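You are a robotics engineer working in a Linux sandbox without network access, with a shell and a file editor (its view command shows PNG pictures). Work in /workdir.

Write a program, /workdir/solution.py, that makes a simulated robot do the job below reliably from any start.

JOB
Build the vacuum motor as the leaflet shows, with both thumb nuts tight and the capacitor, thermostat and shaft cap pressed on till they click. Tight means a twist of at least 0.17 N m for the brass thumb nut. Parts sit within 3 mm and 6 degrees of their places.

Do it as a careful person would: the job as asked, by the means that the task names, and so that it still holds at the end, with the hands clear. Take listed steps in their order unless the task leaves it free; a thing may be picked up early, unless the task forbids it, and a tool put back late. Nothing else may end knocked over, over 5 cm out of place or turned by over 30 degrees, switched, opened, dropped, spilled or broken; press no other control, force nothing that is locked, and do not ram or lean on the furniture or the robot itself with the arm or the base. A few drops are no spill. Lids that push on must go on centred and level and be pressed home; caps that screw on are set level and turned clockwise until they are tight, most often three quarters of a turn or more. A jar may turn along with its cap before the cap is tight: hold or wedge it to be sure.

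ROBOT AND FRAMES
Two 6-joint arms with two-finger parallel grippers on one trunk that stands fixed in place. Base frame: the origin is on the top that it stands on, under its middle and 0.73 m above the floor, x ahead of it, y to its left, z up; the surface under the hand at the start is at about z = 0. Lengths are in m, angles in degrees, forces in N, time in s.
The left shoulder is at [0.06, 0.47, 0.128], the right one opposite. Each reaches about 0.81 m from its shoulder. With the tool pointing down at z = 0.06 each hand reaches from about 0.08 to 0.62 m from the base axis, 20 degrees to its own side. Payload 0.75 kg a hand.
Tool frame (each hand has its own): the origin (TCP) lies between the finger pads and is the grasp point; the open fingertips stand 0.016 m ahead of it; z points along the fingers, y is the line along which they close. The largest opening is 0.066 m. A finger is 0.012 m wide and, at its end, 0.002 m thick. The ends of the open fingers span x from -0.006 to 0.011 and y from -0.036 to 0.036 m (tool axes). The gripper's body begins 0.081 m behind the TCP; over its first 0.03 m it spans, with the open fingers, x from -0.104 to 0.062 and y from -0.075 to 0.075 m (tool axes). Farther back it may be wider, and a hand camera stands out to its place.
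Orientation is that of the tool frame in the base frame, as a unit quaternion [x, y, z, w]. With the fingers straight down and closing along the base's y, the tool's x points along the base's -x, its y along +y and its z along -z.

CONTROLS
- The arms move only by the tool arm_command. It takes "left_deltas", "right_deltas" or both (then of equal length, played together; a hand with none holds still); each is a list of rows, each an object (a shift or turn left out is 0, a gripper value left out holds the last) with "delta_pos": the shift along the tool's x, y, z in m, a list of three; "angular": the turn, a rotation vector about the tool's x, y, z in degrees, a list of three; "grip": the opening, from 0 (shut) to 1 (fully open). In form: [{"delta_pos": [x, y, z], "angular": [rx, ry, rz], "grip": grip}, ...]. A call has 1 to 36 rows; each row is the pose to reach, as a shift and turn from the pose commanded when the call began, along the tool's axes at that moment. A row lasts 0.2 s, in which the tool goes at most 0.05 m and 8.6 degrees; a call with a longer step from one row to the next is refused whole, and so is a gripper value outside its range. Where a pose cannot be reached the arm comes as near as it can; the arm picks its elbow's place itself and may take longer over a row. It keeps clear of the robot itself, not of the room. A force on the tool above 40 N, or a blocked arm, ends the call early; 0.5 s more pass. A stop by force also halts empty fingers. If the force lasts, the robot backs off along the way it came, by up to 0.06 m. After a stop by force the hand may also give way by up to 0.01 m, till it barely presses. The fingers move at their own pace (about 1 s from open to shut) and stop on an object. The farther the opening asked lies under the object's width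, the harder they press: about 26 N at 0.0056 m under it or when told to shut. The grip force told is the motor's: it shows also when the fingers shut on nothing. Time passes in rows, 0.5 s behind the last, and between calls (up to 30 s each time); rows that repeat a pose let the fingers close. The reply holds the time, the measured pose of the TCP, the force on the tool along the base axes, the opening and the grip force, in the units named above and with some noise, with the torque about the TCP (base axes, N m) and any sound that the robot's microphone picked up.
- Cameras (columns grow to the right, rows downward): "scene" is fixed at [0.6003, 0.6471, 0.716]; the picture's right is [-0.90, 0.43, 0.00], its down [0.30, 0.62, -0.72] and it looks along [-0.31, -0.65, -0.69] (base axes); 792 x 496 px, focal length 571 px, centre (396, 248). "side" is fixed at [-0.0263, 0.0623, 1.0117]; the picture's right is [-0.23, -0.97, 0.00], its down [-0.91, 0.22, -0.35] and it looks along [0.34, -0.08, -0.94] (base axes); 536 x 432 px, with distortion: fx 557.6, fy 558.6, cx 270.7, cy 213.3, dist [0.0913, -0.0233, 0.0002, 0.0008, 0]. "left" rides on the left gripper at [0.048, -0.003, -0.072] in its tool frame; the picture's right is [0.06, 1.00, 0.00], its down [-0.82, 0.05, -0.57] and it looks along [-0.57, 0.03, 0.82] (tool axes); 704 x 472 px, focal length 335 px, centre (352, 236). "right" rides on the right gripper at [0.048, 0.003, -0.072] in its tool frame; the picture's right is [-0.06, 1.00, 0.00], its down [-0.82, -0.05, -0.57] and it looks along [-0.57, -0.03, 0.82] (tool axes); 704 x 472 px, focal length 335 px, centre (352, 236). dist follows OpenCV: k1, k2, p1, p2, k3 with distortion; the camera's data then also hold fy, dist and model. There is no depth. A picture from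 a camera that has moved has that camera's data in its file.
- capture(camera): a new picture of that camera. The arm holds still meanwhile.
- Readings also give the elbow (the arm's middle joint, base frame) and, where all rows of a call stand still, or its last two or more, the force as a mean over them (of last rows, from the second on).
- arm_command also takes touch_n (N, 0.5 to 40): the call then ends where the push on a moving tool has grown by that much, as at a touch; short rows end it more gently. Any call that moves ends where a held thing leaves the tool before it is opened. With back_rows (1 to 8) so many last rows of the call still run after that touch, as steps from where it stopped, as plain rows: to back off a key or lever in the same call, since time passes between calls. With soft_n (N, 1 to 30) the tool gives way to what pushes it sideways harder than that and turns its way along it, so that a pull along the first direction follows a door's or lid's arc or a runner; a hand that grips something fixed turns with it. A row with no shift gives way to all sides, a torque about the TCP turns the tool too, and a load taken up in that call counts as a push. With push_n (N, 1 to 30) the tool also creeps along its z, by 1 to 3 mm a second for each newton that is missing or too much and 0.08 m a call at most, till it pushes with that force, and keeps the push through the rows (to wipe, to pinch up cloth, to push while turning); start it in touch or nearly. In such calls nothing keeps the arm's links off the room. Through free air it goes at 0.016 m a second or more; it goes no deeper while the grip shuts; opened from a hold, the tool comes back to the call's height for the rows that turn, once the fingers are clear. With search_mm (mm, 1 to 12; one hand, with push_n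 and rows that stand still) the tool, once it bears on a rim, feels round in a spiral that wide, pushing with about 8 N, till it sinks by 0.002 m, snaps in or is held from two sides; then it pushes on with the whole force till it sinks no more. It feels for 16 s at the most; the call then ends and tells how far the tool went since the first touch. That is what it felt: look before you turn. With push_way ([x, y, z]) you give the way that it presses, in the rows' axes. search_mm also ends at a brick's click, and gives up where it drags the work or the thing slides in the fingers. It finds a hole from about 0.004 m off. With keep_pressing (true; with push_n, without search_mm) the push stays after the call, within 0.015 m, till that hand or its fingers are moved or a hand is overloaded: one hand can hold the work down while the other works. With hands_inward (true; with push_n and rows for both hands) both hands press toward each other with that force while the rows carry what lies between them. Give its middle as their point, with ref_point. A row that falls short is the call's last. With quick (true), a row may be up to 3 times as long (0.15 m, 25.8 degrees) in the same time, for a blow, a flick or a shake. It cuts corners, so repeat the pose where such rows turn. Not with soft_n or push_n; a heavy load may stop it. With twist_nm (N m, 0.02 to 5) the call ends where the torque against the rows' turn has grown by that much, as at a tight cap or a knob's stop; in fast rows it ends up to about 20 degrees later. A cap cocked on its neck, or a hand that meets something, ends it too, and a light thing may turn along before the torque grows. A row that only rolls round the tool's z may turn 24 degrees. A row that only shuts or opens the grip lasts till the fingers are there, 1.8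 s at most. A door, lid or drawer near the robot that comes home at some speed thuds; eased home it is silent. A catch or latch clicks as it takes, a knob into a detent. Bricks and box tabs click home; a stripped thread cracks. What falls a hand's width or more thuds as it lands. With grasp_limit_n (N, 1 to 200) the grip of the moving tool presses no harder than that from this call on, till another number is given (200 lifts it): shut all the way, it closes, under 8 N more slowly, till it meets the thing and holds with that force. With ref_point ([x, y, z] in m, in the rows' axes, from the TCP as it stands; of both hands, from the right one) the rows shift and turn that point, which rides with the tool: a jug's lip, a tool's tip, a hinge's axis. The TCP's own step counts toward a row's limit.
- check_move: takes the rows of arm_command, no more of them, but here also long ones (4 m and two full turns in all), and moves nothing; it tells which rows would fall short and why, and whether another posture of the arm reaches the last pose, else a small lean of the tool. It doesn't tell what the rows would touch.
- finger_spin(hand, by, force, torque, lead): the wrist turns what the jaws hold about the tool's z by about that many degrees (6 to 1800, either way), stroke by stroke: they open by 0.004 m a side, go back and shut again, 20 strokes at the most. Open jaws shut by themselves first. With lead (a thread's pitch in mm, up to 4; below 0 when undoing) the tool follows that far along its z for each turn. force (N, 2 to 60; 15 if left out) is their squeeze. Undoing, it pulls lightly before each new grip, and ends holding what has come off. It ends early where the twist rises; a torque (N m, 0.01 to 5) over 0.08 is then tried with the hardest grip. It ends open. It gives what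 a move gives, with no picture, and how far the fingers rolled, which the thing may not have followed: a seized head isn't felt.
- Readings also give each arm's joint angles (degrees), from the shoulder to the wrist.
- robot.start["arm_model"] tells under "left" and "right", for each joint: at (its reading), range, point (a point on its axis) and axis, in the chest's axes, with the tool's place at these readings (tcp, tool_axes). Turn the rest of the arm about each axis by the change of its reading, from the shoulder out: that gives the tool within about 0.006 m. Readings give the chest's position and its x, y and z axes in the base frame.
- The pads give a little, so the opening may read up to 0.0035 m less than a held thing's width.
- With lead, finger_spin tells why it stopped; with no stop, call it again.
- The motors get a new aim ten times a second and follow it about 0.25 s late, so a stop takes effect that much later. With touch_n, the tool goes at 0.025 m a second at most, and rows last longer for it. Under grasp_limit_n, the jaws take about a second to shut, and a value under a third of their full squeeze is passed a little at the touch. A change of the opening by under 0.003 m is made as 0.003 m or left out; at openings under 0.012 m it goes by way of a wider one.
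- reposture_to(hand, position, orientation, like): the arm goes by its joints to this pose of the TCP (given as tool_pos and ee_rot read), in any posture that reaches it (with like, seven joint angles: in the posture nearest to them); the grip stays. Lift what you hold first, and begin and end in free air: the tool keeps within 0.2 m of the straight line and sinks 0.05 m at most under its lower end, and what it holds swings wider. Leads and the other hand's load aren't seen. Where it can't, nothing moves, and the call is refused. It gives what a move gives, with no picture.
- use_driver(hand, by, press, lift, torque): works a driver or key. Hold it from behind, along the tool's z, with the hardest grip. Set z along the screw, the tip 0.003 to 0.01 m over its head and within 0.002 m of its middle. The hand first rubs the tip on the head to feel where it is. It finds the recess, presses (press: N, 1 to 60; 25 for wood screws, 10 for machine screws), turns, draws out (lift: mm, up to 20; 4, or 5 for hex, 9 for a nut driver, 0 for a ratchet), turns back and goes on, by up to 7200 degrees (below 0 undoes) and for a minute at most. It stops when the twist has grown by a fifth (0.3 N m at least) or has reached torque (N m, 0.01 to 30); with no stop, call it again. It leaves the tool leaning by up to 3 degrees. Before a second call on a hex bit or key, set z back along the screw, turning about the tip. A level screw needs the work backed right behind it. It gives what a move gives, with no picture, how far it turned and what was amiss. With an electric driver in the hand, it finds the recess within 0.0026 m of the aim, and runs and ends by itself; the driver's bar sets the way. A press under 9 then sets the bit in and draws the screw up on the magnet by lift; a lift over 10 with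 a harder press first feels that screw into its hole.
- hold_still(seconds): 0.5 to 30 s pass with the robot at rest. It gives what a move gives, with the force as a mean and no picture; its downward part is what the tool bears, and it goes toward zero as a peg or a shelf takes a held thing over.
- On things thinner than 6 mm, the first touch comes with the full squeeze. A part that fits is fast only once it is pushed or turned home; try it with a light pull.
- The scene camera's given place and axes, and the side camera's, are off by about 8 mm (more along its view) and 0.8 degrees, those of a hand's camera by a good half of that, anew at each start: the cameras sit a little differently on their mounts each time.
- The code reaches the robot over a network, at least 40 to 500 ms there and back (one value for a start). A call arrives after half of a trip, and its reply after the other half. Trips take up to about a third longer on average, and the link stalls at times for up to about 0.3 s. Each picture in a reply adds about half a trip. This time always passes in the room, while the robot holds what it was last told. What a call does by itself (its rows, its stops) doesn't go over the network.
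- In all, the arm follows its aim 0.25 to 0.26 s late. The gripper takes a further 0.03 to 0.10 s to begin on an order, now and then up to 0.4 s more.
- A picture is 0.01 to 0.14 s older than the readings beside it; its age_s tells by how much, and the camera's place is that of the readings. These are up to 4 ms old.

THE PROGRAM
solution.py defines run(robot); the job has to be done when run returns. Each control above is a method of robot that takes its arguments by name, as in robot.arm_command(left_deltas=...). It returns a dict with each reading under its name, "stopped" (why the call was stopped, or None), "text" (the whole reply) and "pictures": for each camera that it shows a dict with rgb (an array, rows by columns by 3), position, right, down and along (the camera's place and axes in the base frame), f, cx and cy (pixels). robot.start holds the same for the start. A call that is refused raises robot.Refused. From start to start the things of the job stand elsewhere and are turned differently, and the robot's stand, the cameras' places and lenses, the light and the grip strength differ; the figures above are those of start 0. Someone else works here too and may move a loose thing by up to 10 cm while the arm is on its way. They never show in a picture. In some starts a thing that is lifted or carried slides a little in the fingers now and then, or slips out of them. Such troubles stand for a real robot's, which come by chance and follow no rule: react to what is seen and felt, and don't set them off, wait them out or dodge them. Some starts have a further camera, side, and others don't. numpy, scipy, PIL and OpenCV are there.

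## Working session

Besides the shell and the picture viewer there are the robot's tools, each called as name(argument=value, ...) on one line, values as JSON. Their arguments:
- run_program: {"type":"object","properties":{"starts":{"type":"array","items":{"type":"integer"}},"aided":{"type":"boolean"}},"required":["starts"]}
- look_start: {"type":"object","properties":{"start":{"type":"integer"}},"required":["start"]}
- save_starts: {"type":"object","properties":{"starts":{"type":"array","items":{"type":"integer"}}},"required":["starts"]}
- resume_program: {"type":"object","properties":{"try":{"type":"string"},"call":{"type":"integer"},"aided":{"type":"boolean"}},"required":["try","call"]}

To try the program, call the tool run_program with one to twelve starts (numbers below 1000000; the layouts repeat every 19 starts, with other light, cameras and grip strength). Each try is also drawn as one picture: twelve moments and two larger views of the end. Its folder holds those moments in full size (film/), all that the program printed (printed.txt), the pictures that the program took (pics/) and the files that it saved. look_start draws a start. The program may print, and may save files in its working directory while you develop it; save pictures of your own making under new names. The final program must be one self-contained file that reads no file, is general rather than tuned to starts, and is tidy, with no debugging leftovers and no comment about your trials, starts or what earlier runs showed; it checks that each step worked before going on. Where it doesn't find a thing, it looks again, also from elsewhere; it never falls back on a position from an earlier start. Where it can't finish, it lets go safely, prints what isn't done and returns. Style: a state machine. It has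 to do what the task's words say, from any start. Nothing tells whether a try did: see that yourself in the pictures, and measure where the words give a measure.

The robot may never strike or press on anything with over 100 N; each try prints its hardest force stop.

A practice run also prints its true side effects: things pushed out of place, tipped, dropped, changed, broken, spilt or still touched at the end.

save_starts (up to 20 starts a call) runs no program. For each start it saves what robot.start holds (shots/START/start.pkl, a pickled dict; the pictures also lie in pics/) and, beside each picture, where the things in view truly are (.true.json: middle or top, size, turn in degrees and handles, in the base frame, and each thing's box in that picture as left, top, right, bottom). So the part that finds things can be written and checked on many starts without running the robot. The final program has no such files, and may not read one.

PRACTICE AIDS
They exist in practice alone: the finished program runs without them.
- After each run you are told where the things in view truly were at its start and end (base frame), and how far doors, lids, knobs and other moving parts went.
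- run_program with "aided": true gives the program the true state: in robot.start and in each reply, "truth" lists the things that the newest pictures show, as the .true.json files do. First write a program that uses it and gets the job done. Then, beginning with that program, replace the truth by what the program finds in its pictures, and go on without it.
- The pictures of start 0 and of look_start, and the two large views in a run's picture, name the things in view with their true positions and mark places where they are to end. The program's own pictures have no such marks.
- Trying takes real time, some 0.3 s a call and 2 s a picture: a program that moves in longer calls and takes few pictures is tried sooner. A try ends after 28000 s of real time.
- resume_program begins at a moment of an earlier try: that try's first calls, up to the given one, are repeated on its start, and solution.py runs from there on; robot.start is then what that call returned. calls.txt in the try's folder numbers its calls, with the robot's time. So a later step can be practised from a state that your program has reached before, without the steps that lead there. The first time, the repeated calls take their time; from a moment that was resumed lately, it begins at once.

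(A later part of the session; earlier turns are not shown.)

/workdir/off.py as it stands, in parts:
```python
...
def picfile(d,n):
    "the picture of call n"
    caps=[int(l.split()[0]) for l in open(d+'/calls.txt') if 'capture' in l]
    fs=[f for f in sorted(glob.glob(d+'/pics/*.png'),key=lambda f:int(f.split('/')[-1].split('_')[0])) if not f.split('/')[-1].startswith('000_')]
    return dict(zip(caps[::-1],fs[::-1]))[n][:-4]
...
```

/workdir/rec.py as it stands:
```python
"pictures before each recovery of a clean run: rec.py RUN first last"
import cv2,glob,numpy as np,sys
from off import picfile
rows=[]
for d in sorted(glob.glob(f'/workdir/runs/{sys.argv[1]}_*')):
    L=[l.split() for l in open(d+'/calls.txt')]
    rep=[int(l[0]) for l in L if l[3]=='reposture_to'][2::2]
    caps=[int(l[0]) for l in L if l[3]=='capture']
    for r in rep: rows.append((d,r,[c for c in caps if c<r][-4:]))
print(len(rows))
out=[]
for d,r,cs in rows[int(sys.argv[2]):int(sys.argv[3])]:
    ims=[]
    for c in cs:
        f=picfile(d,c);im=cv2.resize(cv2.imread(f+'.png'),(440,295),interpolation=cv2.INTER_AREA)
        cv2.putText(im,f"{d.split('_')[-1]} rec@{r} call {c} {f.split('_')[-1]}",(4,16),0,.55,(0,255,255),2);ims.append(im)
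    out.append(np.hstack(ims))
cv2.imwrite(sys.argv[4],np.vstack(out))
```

```bash
cd /workdir; cat ends.py; python3 ends.py 055; python3 rec.py 055 0 0 /tmp/x.png 2>&1 | head -1; for d in runs/055_*; do echo -n "$d rep: "; awk '$4=="reposture_to"{printf "%s ",$1}' $d/calls.txt; echo; done; head -c 600 runs/055_start115/calls.txt; ls runs/055_start115
```

```text
"end views of a batch from the last inspect pictures: ends.py RUN"
import cv2,glob,numpy as np,sys
ims=[]
for d in sorted(glob.glob(f'/workdir/runs/{sys.argv[1]}_*')):
    im=cv2.imread(sorted(glob.glob(d+'/film/*.png'))[-1])[20:260,170:490]
    im=cv2.resize(im,(400,300),interpolation=cv2.INTER_CUBIC);cv2.putText(im,d.split('_')[-1],(4,16),0,.55,(0,255,255),2);ims.append(im)
while len(ims)%4: ims.append(ims[0]*0)
cv2.imwrite('/workdir/v/a.png',np.vstack([np.hstack(ims[i:i+4]) for i in range(0,len(ims),4)]))
23
runs/055_start114 rep: 1 3 441 443 
runs/055_start115 rep: 1 3 1112 1115 1227 1230 1307 1308 1357 1358 1401 1403 1447 1448 1502 1503 1545 1546 1591 1593 1640 1642 1683 1685 
runs/055_start116 rep: 1 3 
runs/055_start117 rep: 1 3 168 169 655 658 
runs/055_start118 rep: 1 3 577 580 
runs/055_start119 rep: 1 3 
runs/055_start120 rep: 1 3 362 363 640 643 688 690 
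runs/055_start121 rep: 1 3 975 977 
runs/055_start122 rep: 1 3 354 355 
runs/055_start123 rep: 1 3 307 308 
runs/055_start124 rep: 1 3 258 259 395 396 
runs/055_start125 rep: 1 3 
1 1.4 s reposture_to
2 3.5 s arm_command
3 6.0 s reposture_to
4 8.3 s arm_command
5 10.1 s arm_command
6 10.4 s capture
7 12.7 s arm_command
8 13.1 s capture
9 15.6 s arm_command
10 16.0 s capture
11 18.5 s arm_command
12 18.8 s capture
13 20.9 s arm_command
14 21.3 s capture
15 24.0 s arm_command
16 24.3 s capture
17 26.7 s arm_command
18 27.1 s capture
19 32.2 s arm_command
20 32.5 s capture
21 36.6 s arm_command
22 36.9 s capture
23 40.9 s arm_command
24 41.2 s capture
25 44.4 s arm_command
26 44.8 s capture
27 50.0 s arm_command
28 50.4 s capture
29 53.9 s arm_command
30 54.4 s capture
31 calls.txt
film
film.png
pics
printed.txt
solution.py
```

View /workdir/v/a.png

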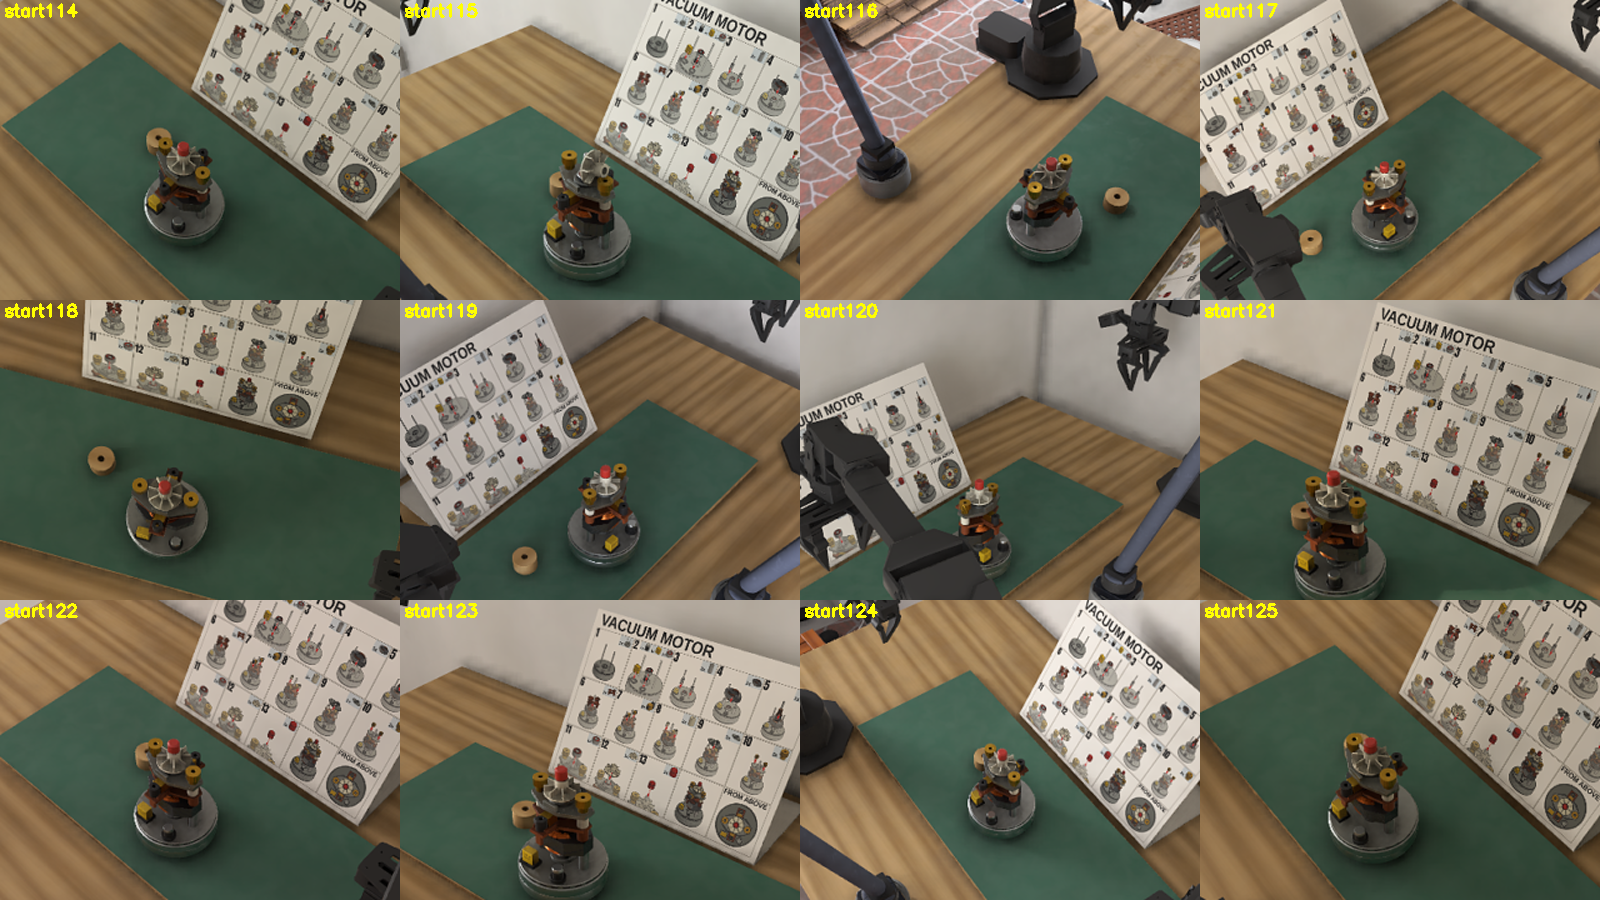

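```bash
cd /workdir; python3 - <<'E'
import cv2,numpy as np
from off import picfile
def row(s,r,before,after):
    d=f'/workdir/runs/055_start{s}';L=[l.split() for l in open(d+'/calls.txt')]
    caps=[int(l[0]) for l in L if l[3]=='capture']
    cs=[c for c in caps if c<r][-before:]+[c for c in caps if c>r][:after]
    ims=[]
    for c in cs:
        f=picfile(d,c);im=cv2.resize(cv2.imread(f+'.png'),(330,221),interpolation=cv2.INTER_AREA)
        cv2.putText(im,f"{s} rec@{r} c{c} {f.split('_')[-1]}",(4,16),0,.5,(0,255,255),2);ims.append(im)
    print(s,r,' '.join(f'{l[0]}:{l[3][:4]}' for l in L if r-12<=int(l[0])<=r))
    return np.hstack(ims)
R=[(114,441),(117,168),(117,655),(118,577),(120,362),(120,640),(120,688),(121,975),(122,354),(123,307),(124,258),(124,395)]
rows=[row(s,r,3,0) for s,r in R]
cv2.imwrite('v/a.png',np.vstack([np.hstack(rows[i:i+2]) for i in range(0,12,2)]))
cv2.imwrite('v/b.png',np.vstack([row(115,1112,5,0),row(115,1227,5,0),row(115,1307,5,0),row(115,1357,5,0)]))
E
```

```text
114 441 429:arm_ 430:arm_ 431:arm_ 432:capt 433:capt 434:arm_ 435:arm_ 436:arm_ 437:arm_ 438:capt 439:arm_ 440:capt 441:repo
117 168 156:arm_ 157:arm_ 158:arm_ 159:arm_ 160:capt 161:arm_ 162:arm_ 163:arm_ 164:arm_ 165:arm_ 166:arm_ 167:arm_ 168:repo
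117 655 643:capt 644:arm_ 645:arm_ 646:arm_ 647:arm_ 648:arm_ 649:arm_ 650:capt 651:arm_ 652:arm_ 653:arm_ 654:arm_ 655:repo
118 577 565:capt 566:arm_ 567:capt 568:arm_ 569:arm_ 570:arm_ 571:arm_ 572:arm_ 573:arm_ 574:arm_ 575:arm_ 576:arm_ 577:repo
120 362 350:capt 351:arm_ 352:arm_ 353:arm_ 354:arm_ 355:arm_ 356:arm_ 357:arm_ 358:arm_ 359:arm_ 360:arm_ 361:arm_ 362:repo
120 640 628:capt 629:arm_ 630:capt 631:arm_ 632:arm_ 633:arm_ 634:arm_ 635:arm_ 636:arm_ 637:arm_ 638:arm_ 639:arm_ 640:repo
120 688 676:capt 677:arm_ 678:capt 679:arm_ 680:capt 681:arm_ 682:capt 683:arm_ 684:arm_ 685:capt 686:arm_ 687:capt 688:repo
121 975 963:arm_ 964:arm_ 965:arm_ 966:capt 967:capt 968:arm_ 969:arm_ 970:arm_ 971:arm_ 972:capt 973:arm_ 974:capt 975:repo
122 354 342:capt 343:capt 344:arm_ 345:arm_ 346:arm_ 347:arm_ 348:capt 349:arm_ 350:capt 351:arm_ 352:capt 353:arm_ 354:repo
123 307 295:arm_ 296:arm_ 297:arm_ 298:capt 299:arm_ 300:arm_ 301:arm_ 302:arm_ 303:arm_ 304:arm_ 305:arm_ 306:arm_ 307:repo
124 258 246:capt 247:arm_ 248:arm_ 249:arm_ 250:arm_ 251:arm_ 252:arm_ 253:arm_ 254:arm_ 255:arm_ 256:arm_ 257:arm_ 258:repo
124 395 383:arm_ 384:arm_ 385:arm_ 386:capt 387:arm_ 388:arm_ 389:arm_ 390:arm_ 391:arm_ 392:arm_ 393:arm_ 394:arm_ 395:repo
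115 1112 1100:capt 1101:arm_ 1102:arm_ 1103:arm_ 1104:arm_ 1105:arm_ 1106:arm_ 1107:capt 1108:arm_ 1109:arm_ 1110:arm_ 1111:arm_ 1112:repo
115 1227 1215:arm_ 1216:arm_ 1217:arm_ 1218:arm_ 1219:arm_ 1220:arm_ 1221:capt 1222:arm_ 1223:arm_ 1224:arm_ 1225:arm_ 1226:arm_ 1227:repo
115 1307 1295:capt 1296:arm_ 1297:capt 1298:arm_ 1299:capt 1300:arm_ 1301:capt 1302:arm_ 1303:capt 1304:arm_ 1305:capt 1306:arm_ 1307:repo
115 1357 1345:arm_ 1346:capt 1347:arm_ 1348:capt 1349:arm_ 1350:capt 1351:arm_ 1352:arm_ 1353:capt 1354:arm_ 1355:capt 1356:arm_ 1357:repo
```

View /workdir/v/a.png

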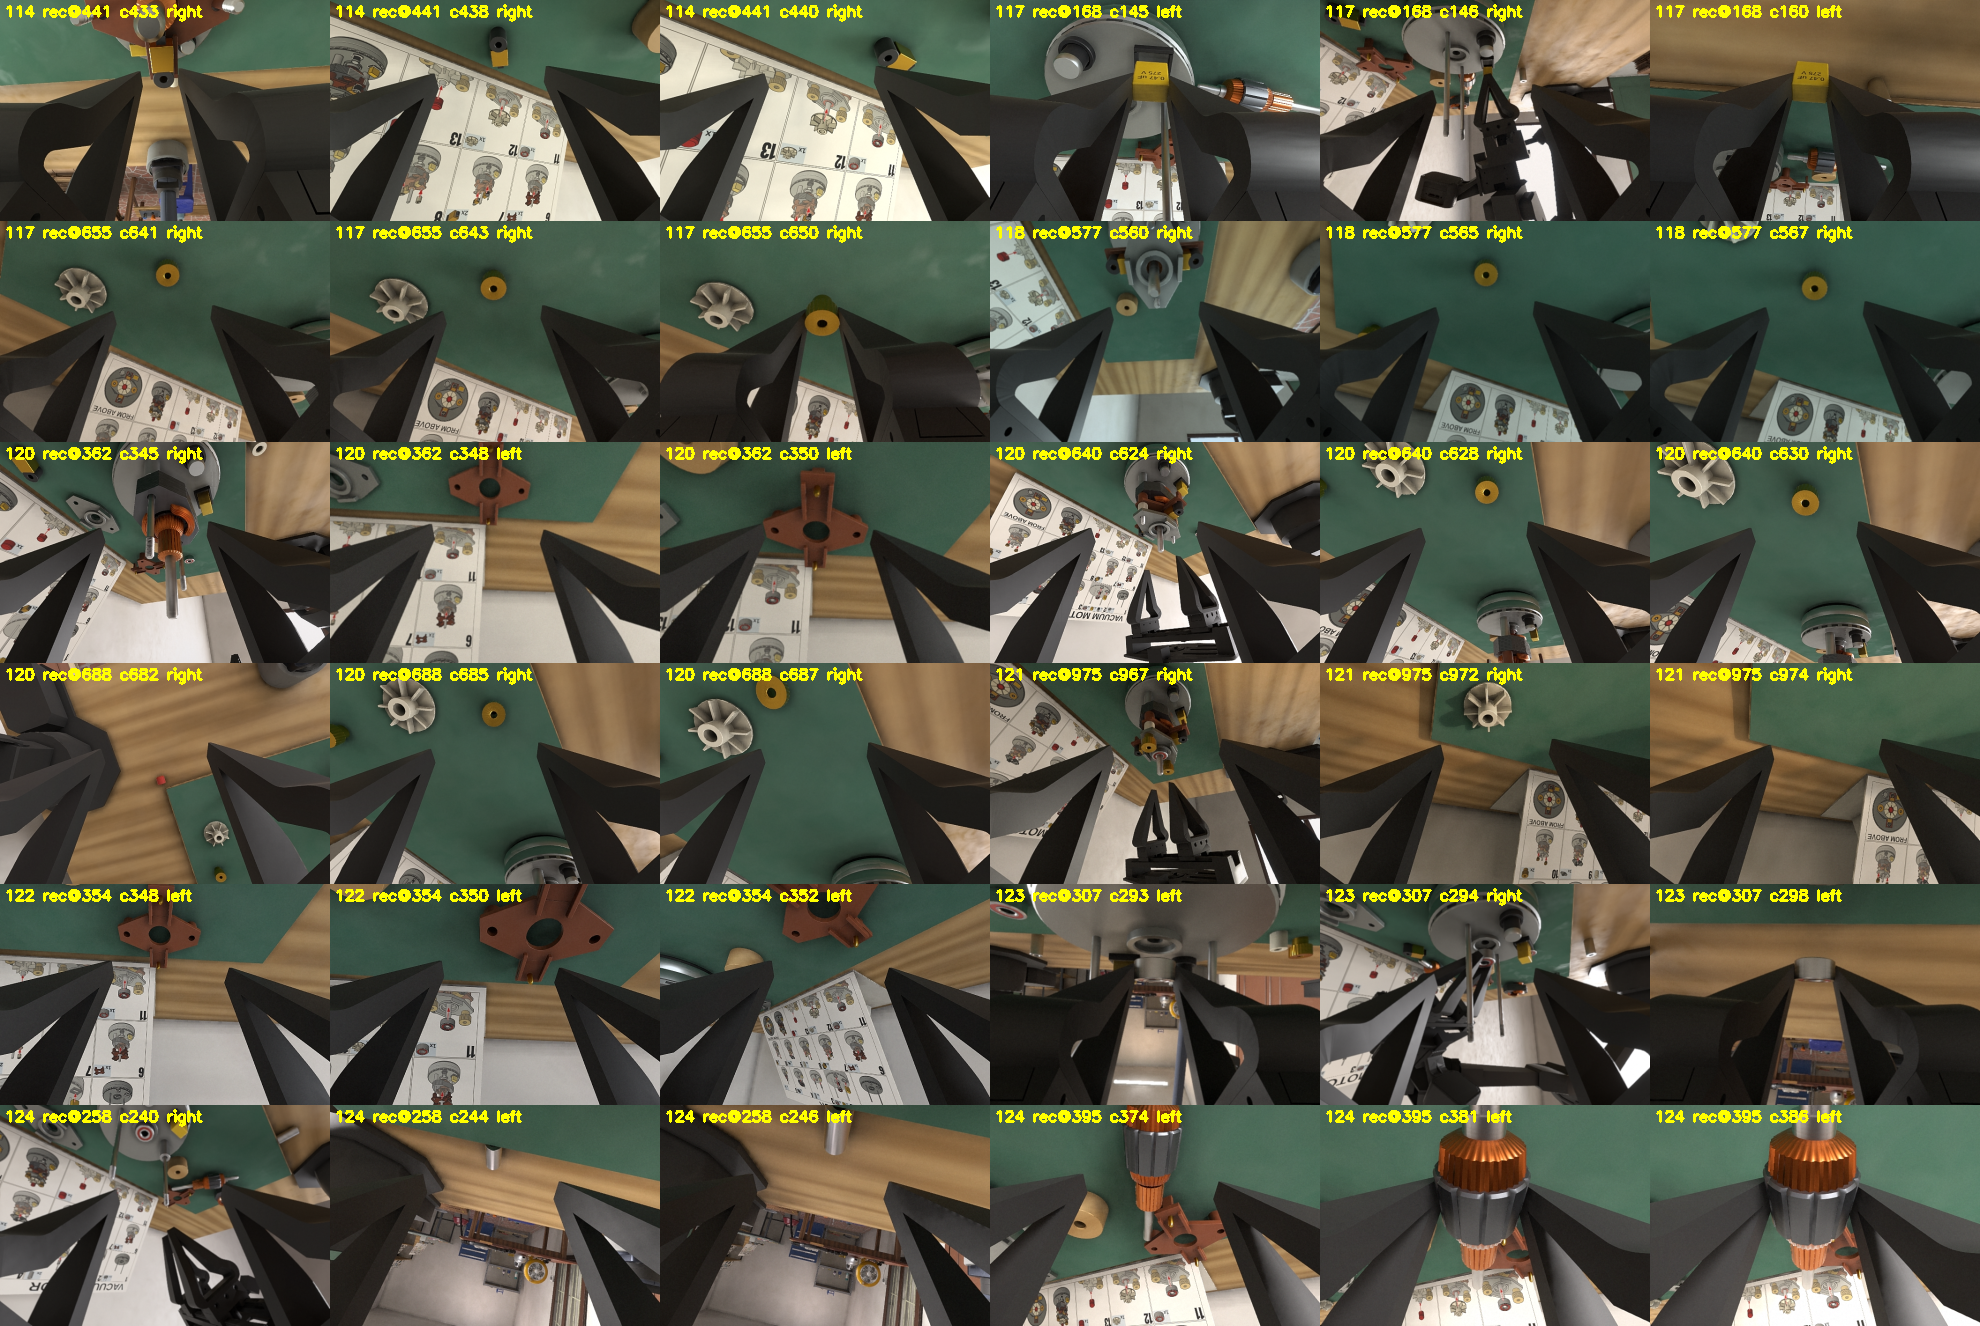

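View /workdir/v/b.png

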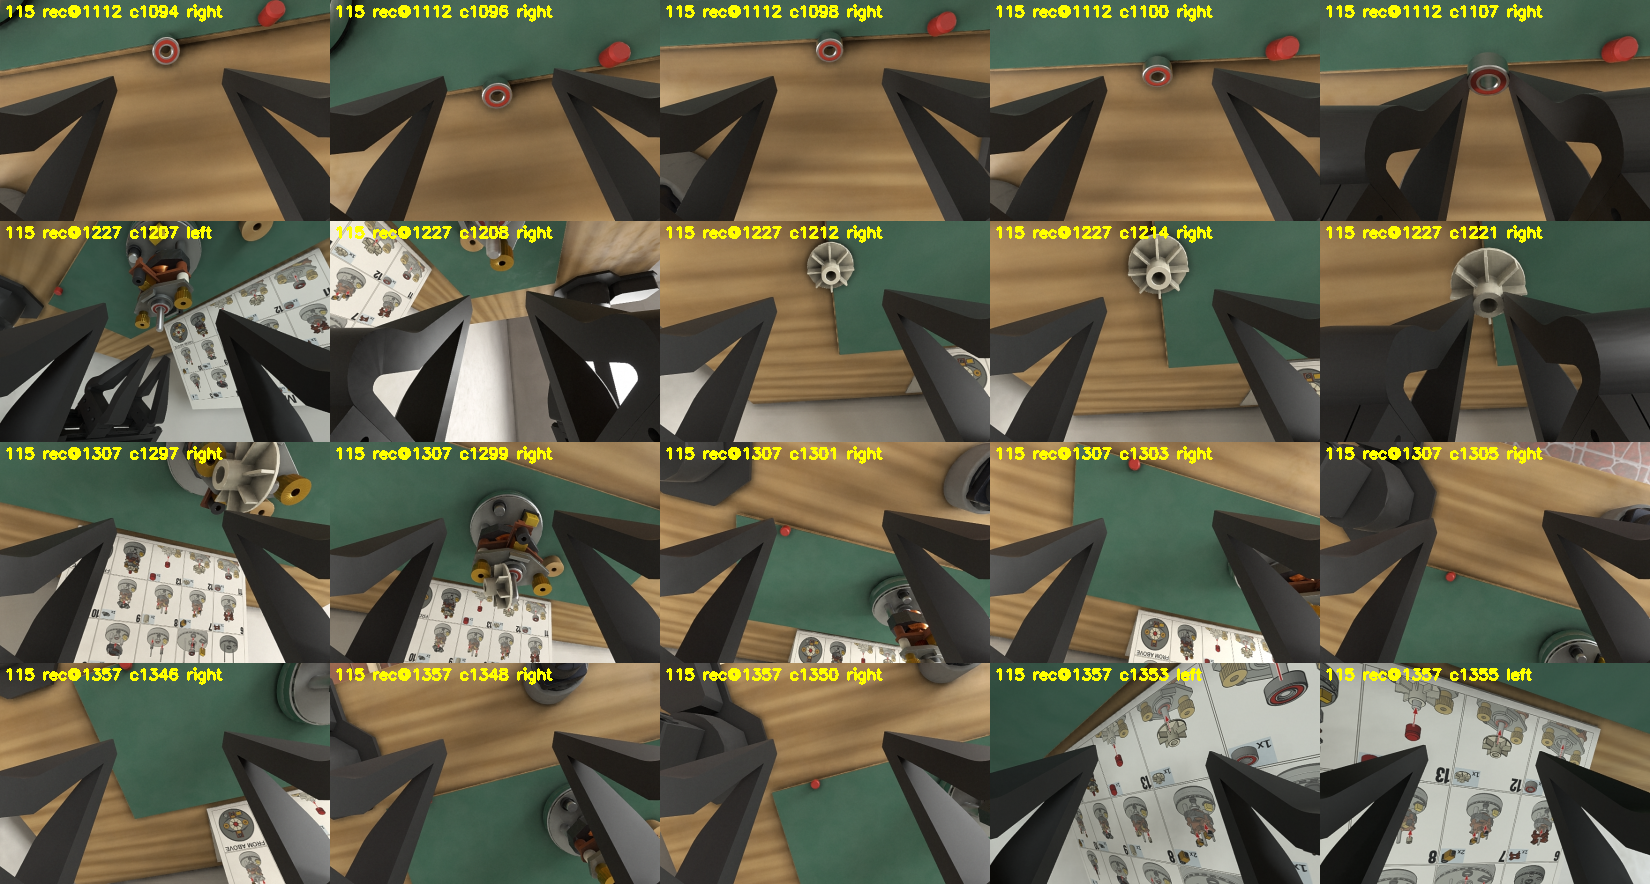

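```bash
cd /workdir; cmp solution.py runs/055_start125/solution.py && echo same; grep -n -i "start [0-9]\|trial\|debug\|TODO:\|harness" solution.py; grep -n "^import\|^from" solution.py
```

```text
same
2587:        if len(self.troubles) >= ATTEMPTS or not self.todo:
2597:        if self.todo:
9:import contextlib
10:import copy
11:import functools
12:import itertools
13:import math
14:import re
16:import cv2
17:import numpy as np
18:from scipy import ndimage
19:from scipy.spatial import ConvexHull, cKDTree
20:from scipy.spatial.transform import Rotation
```

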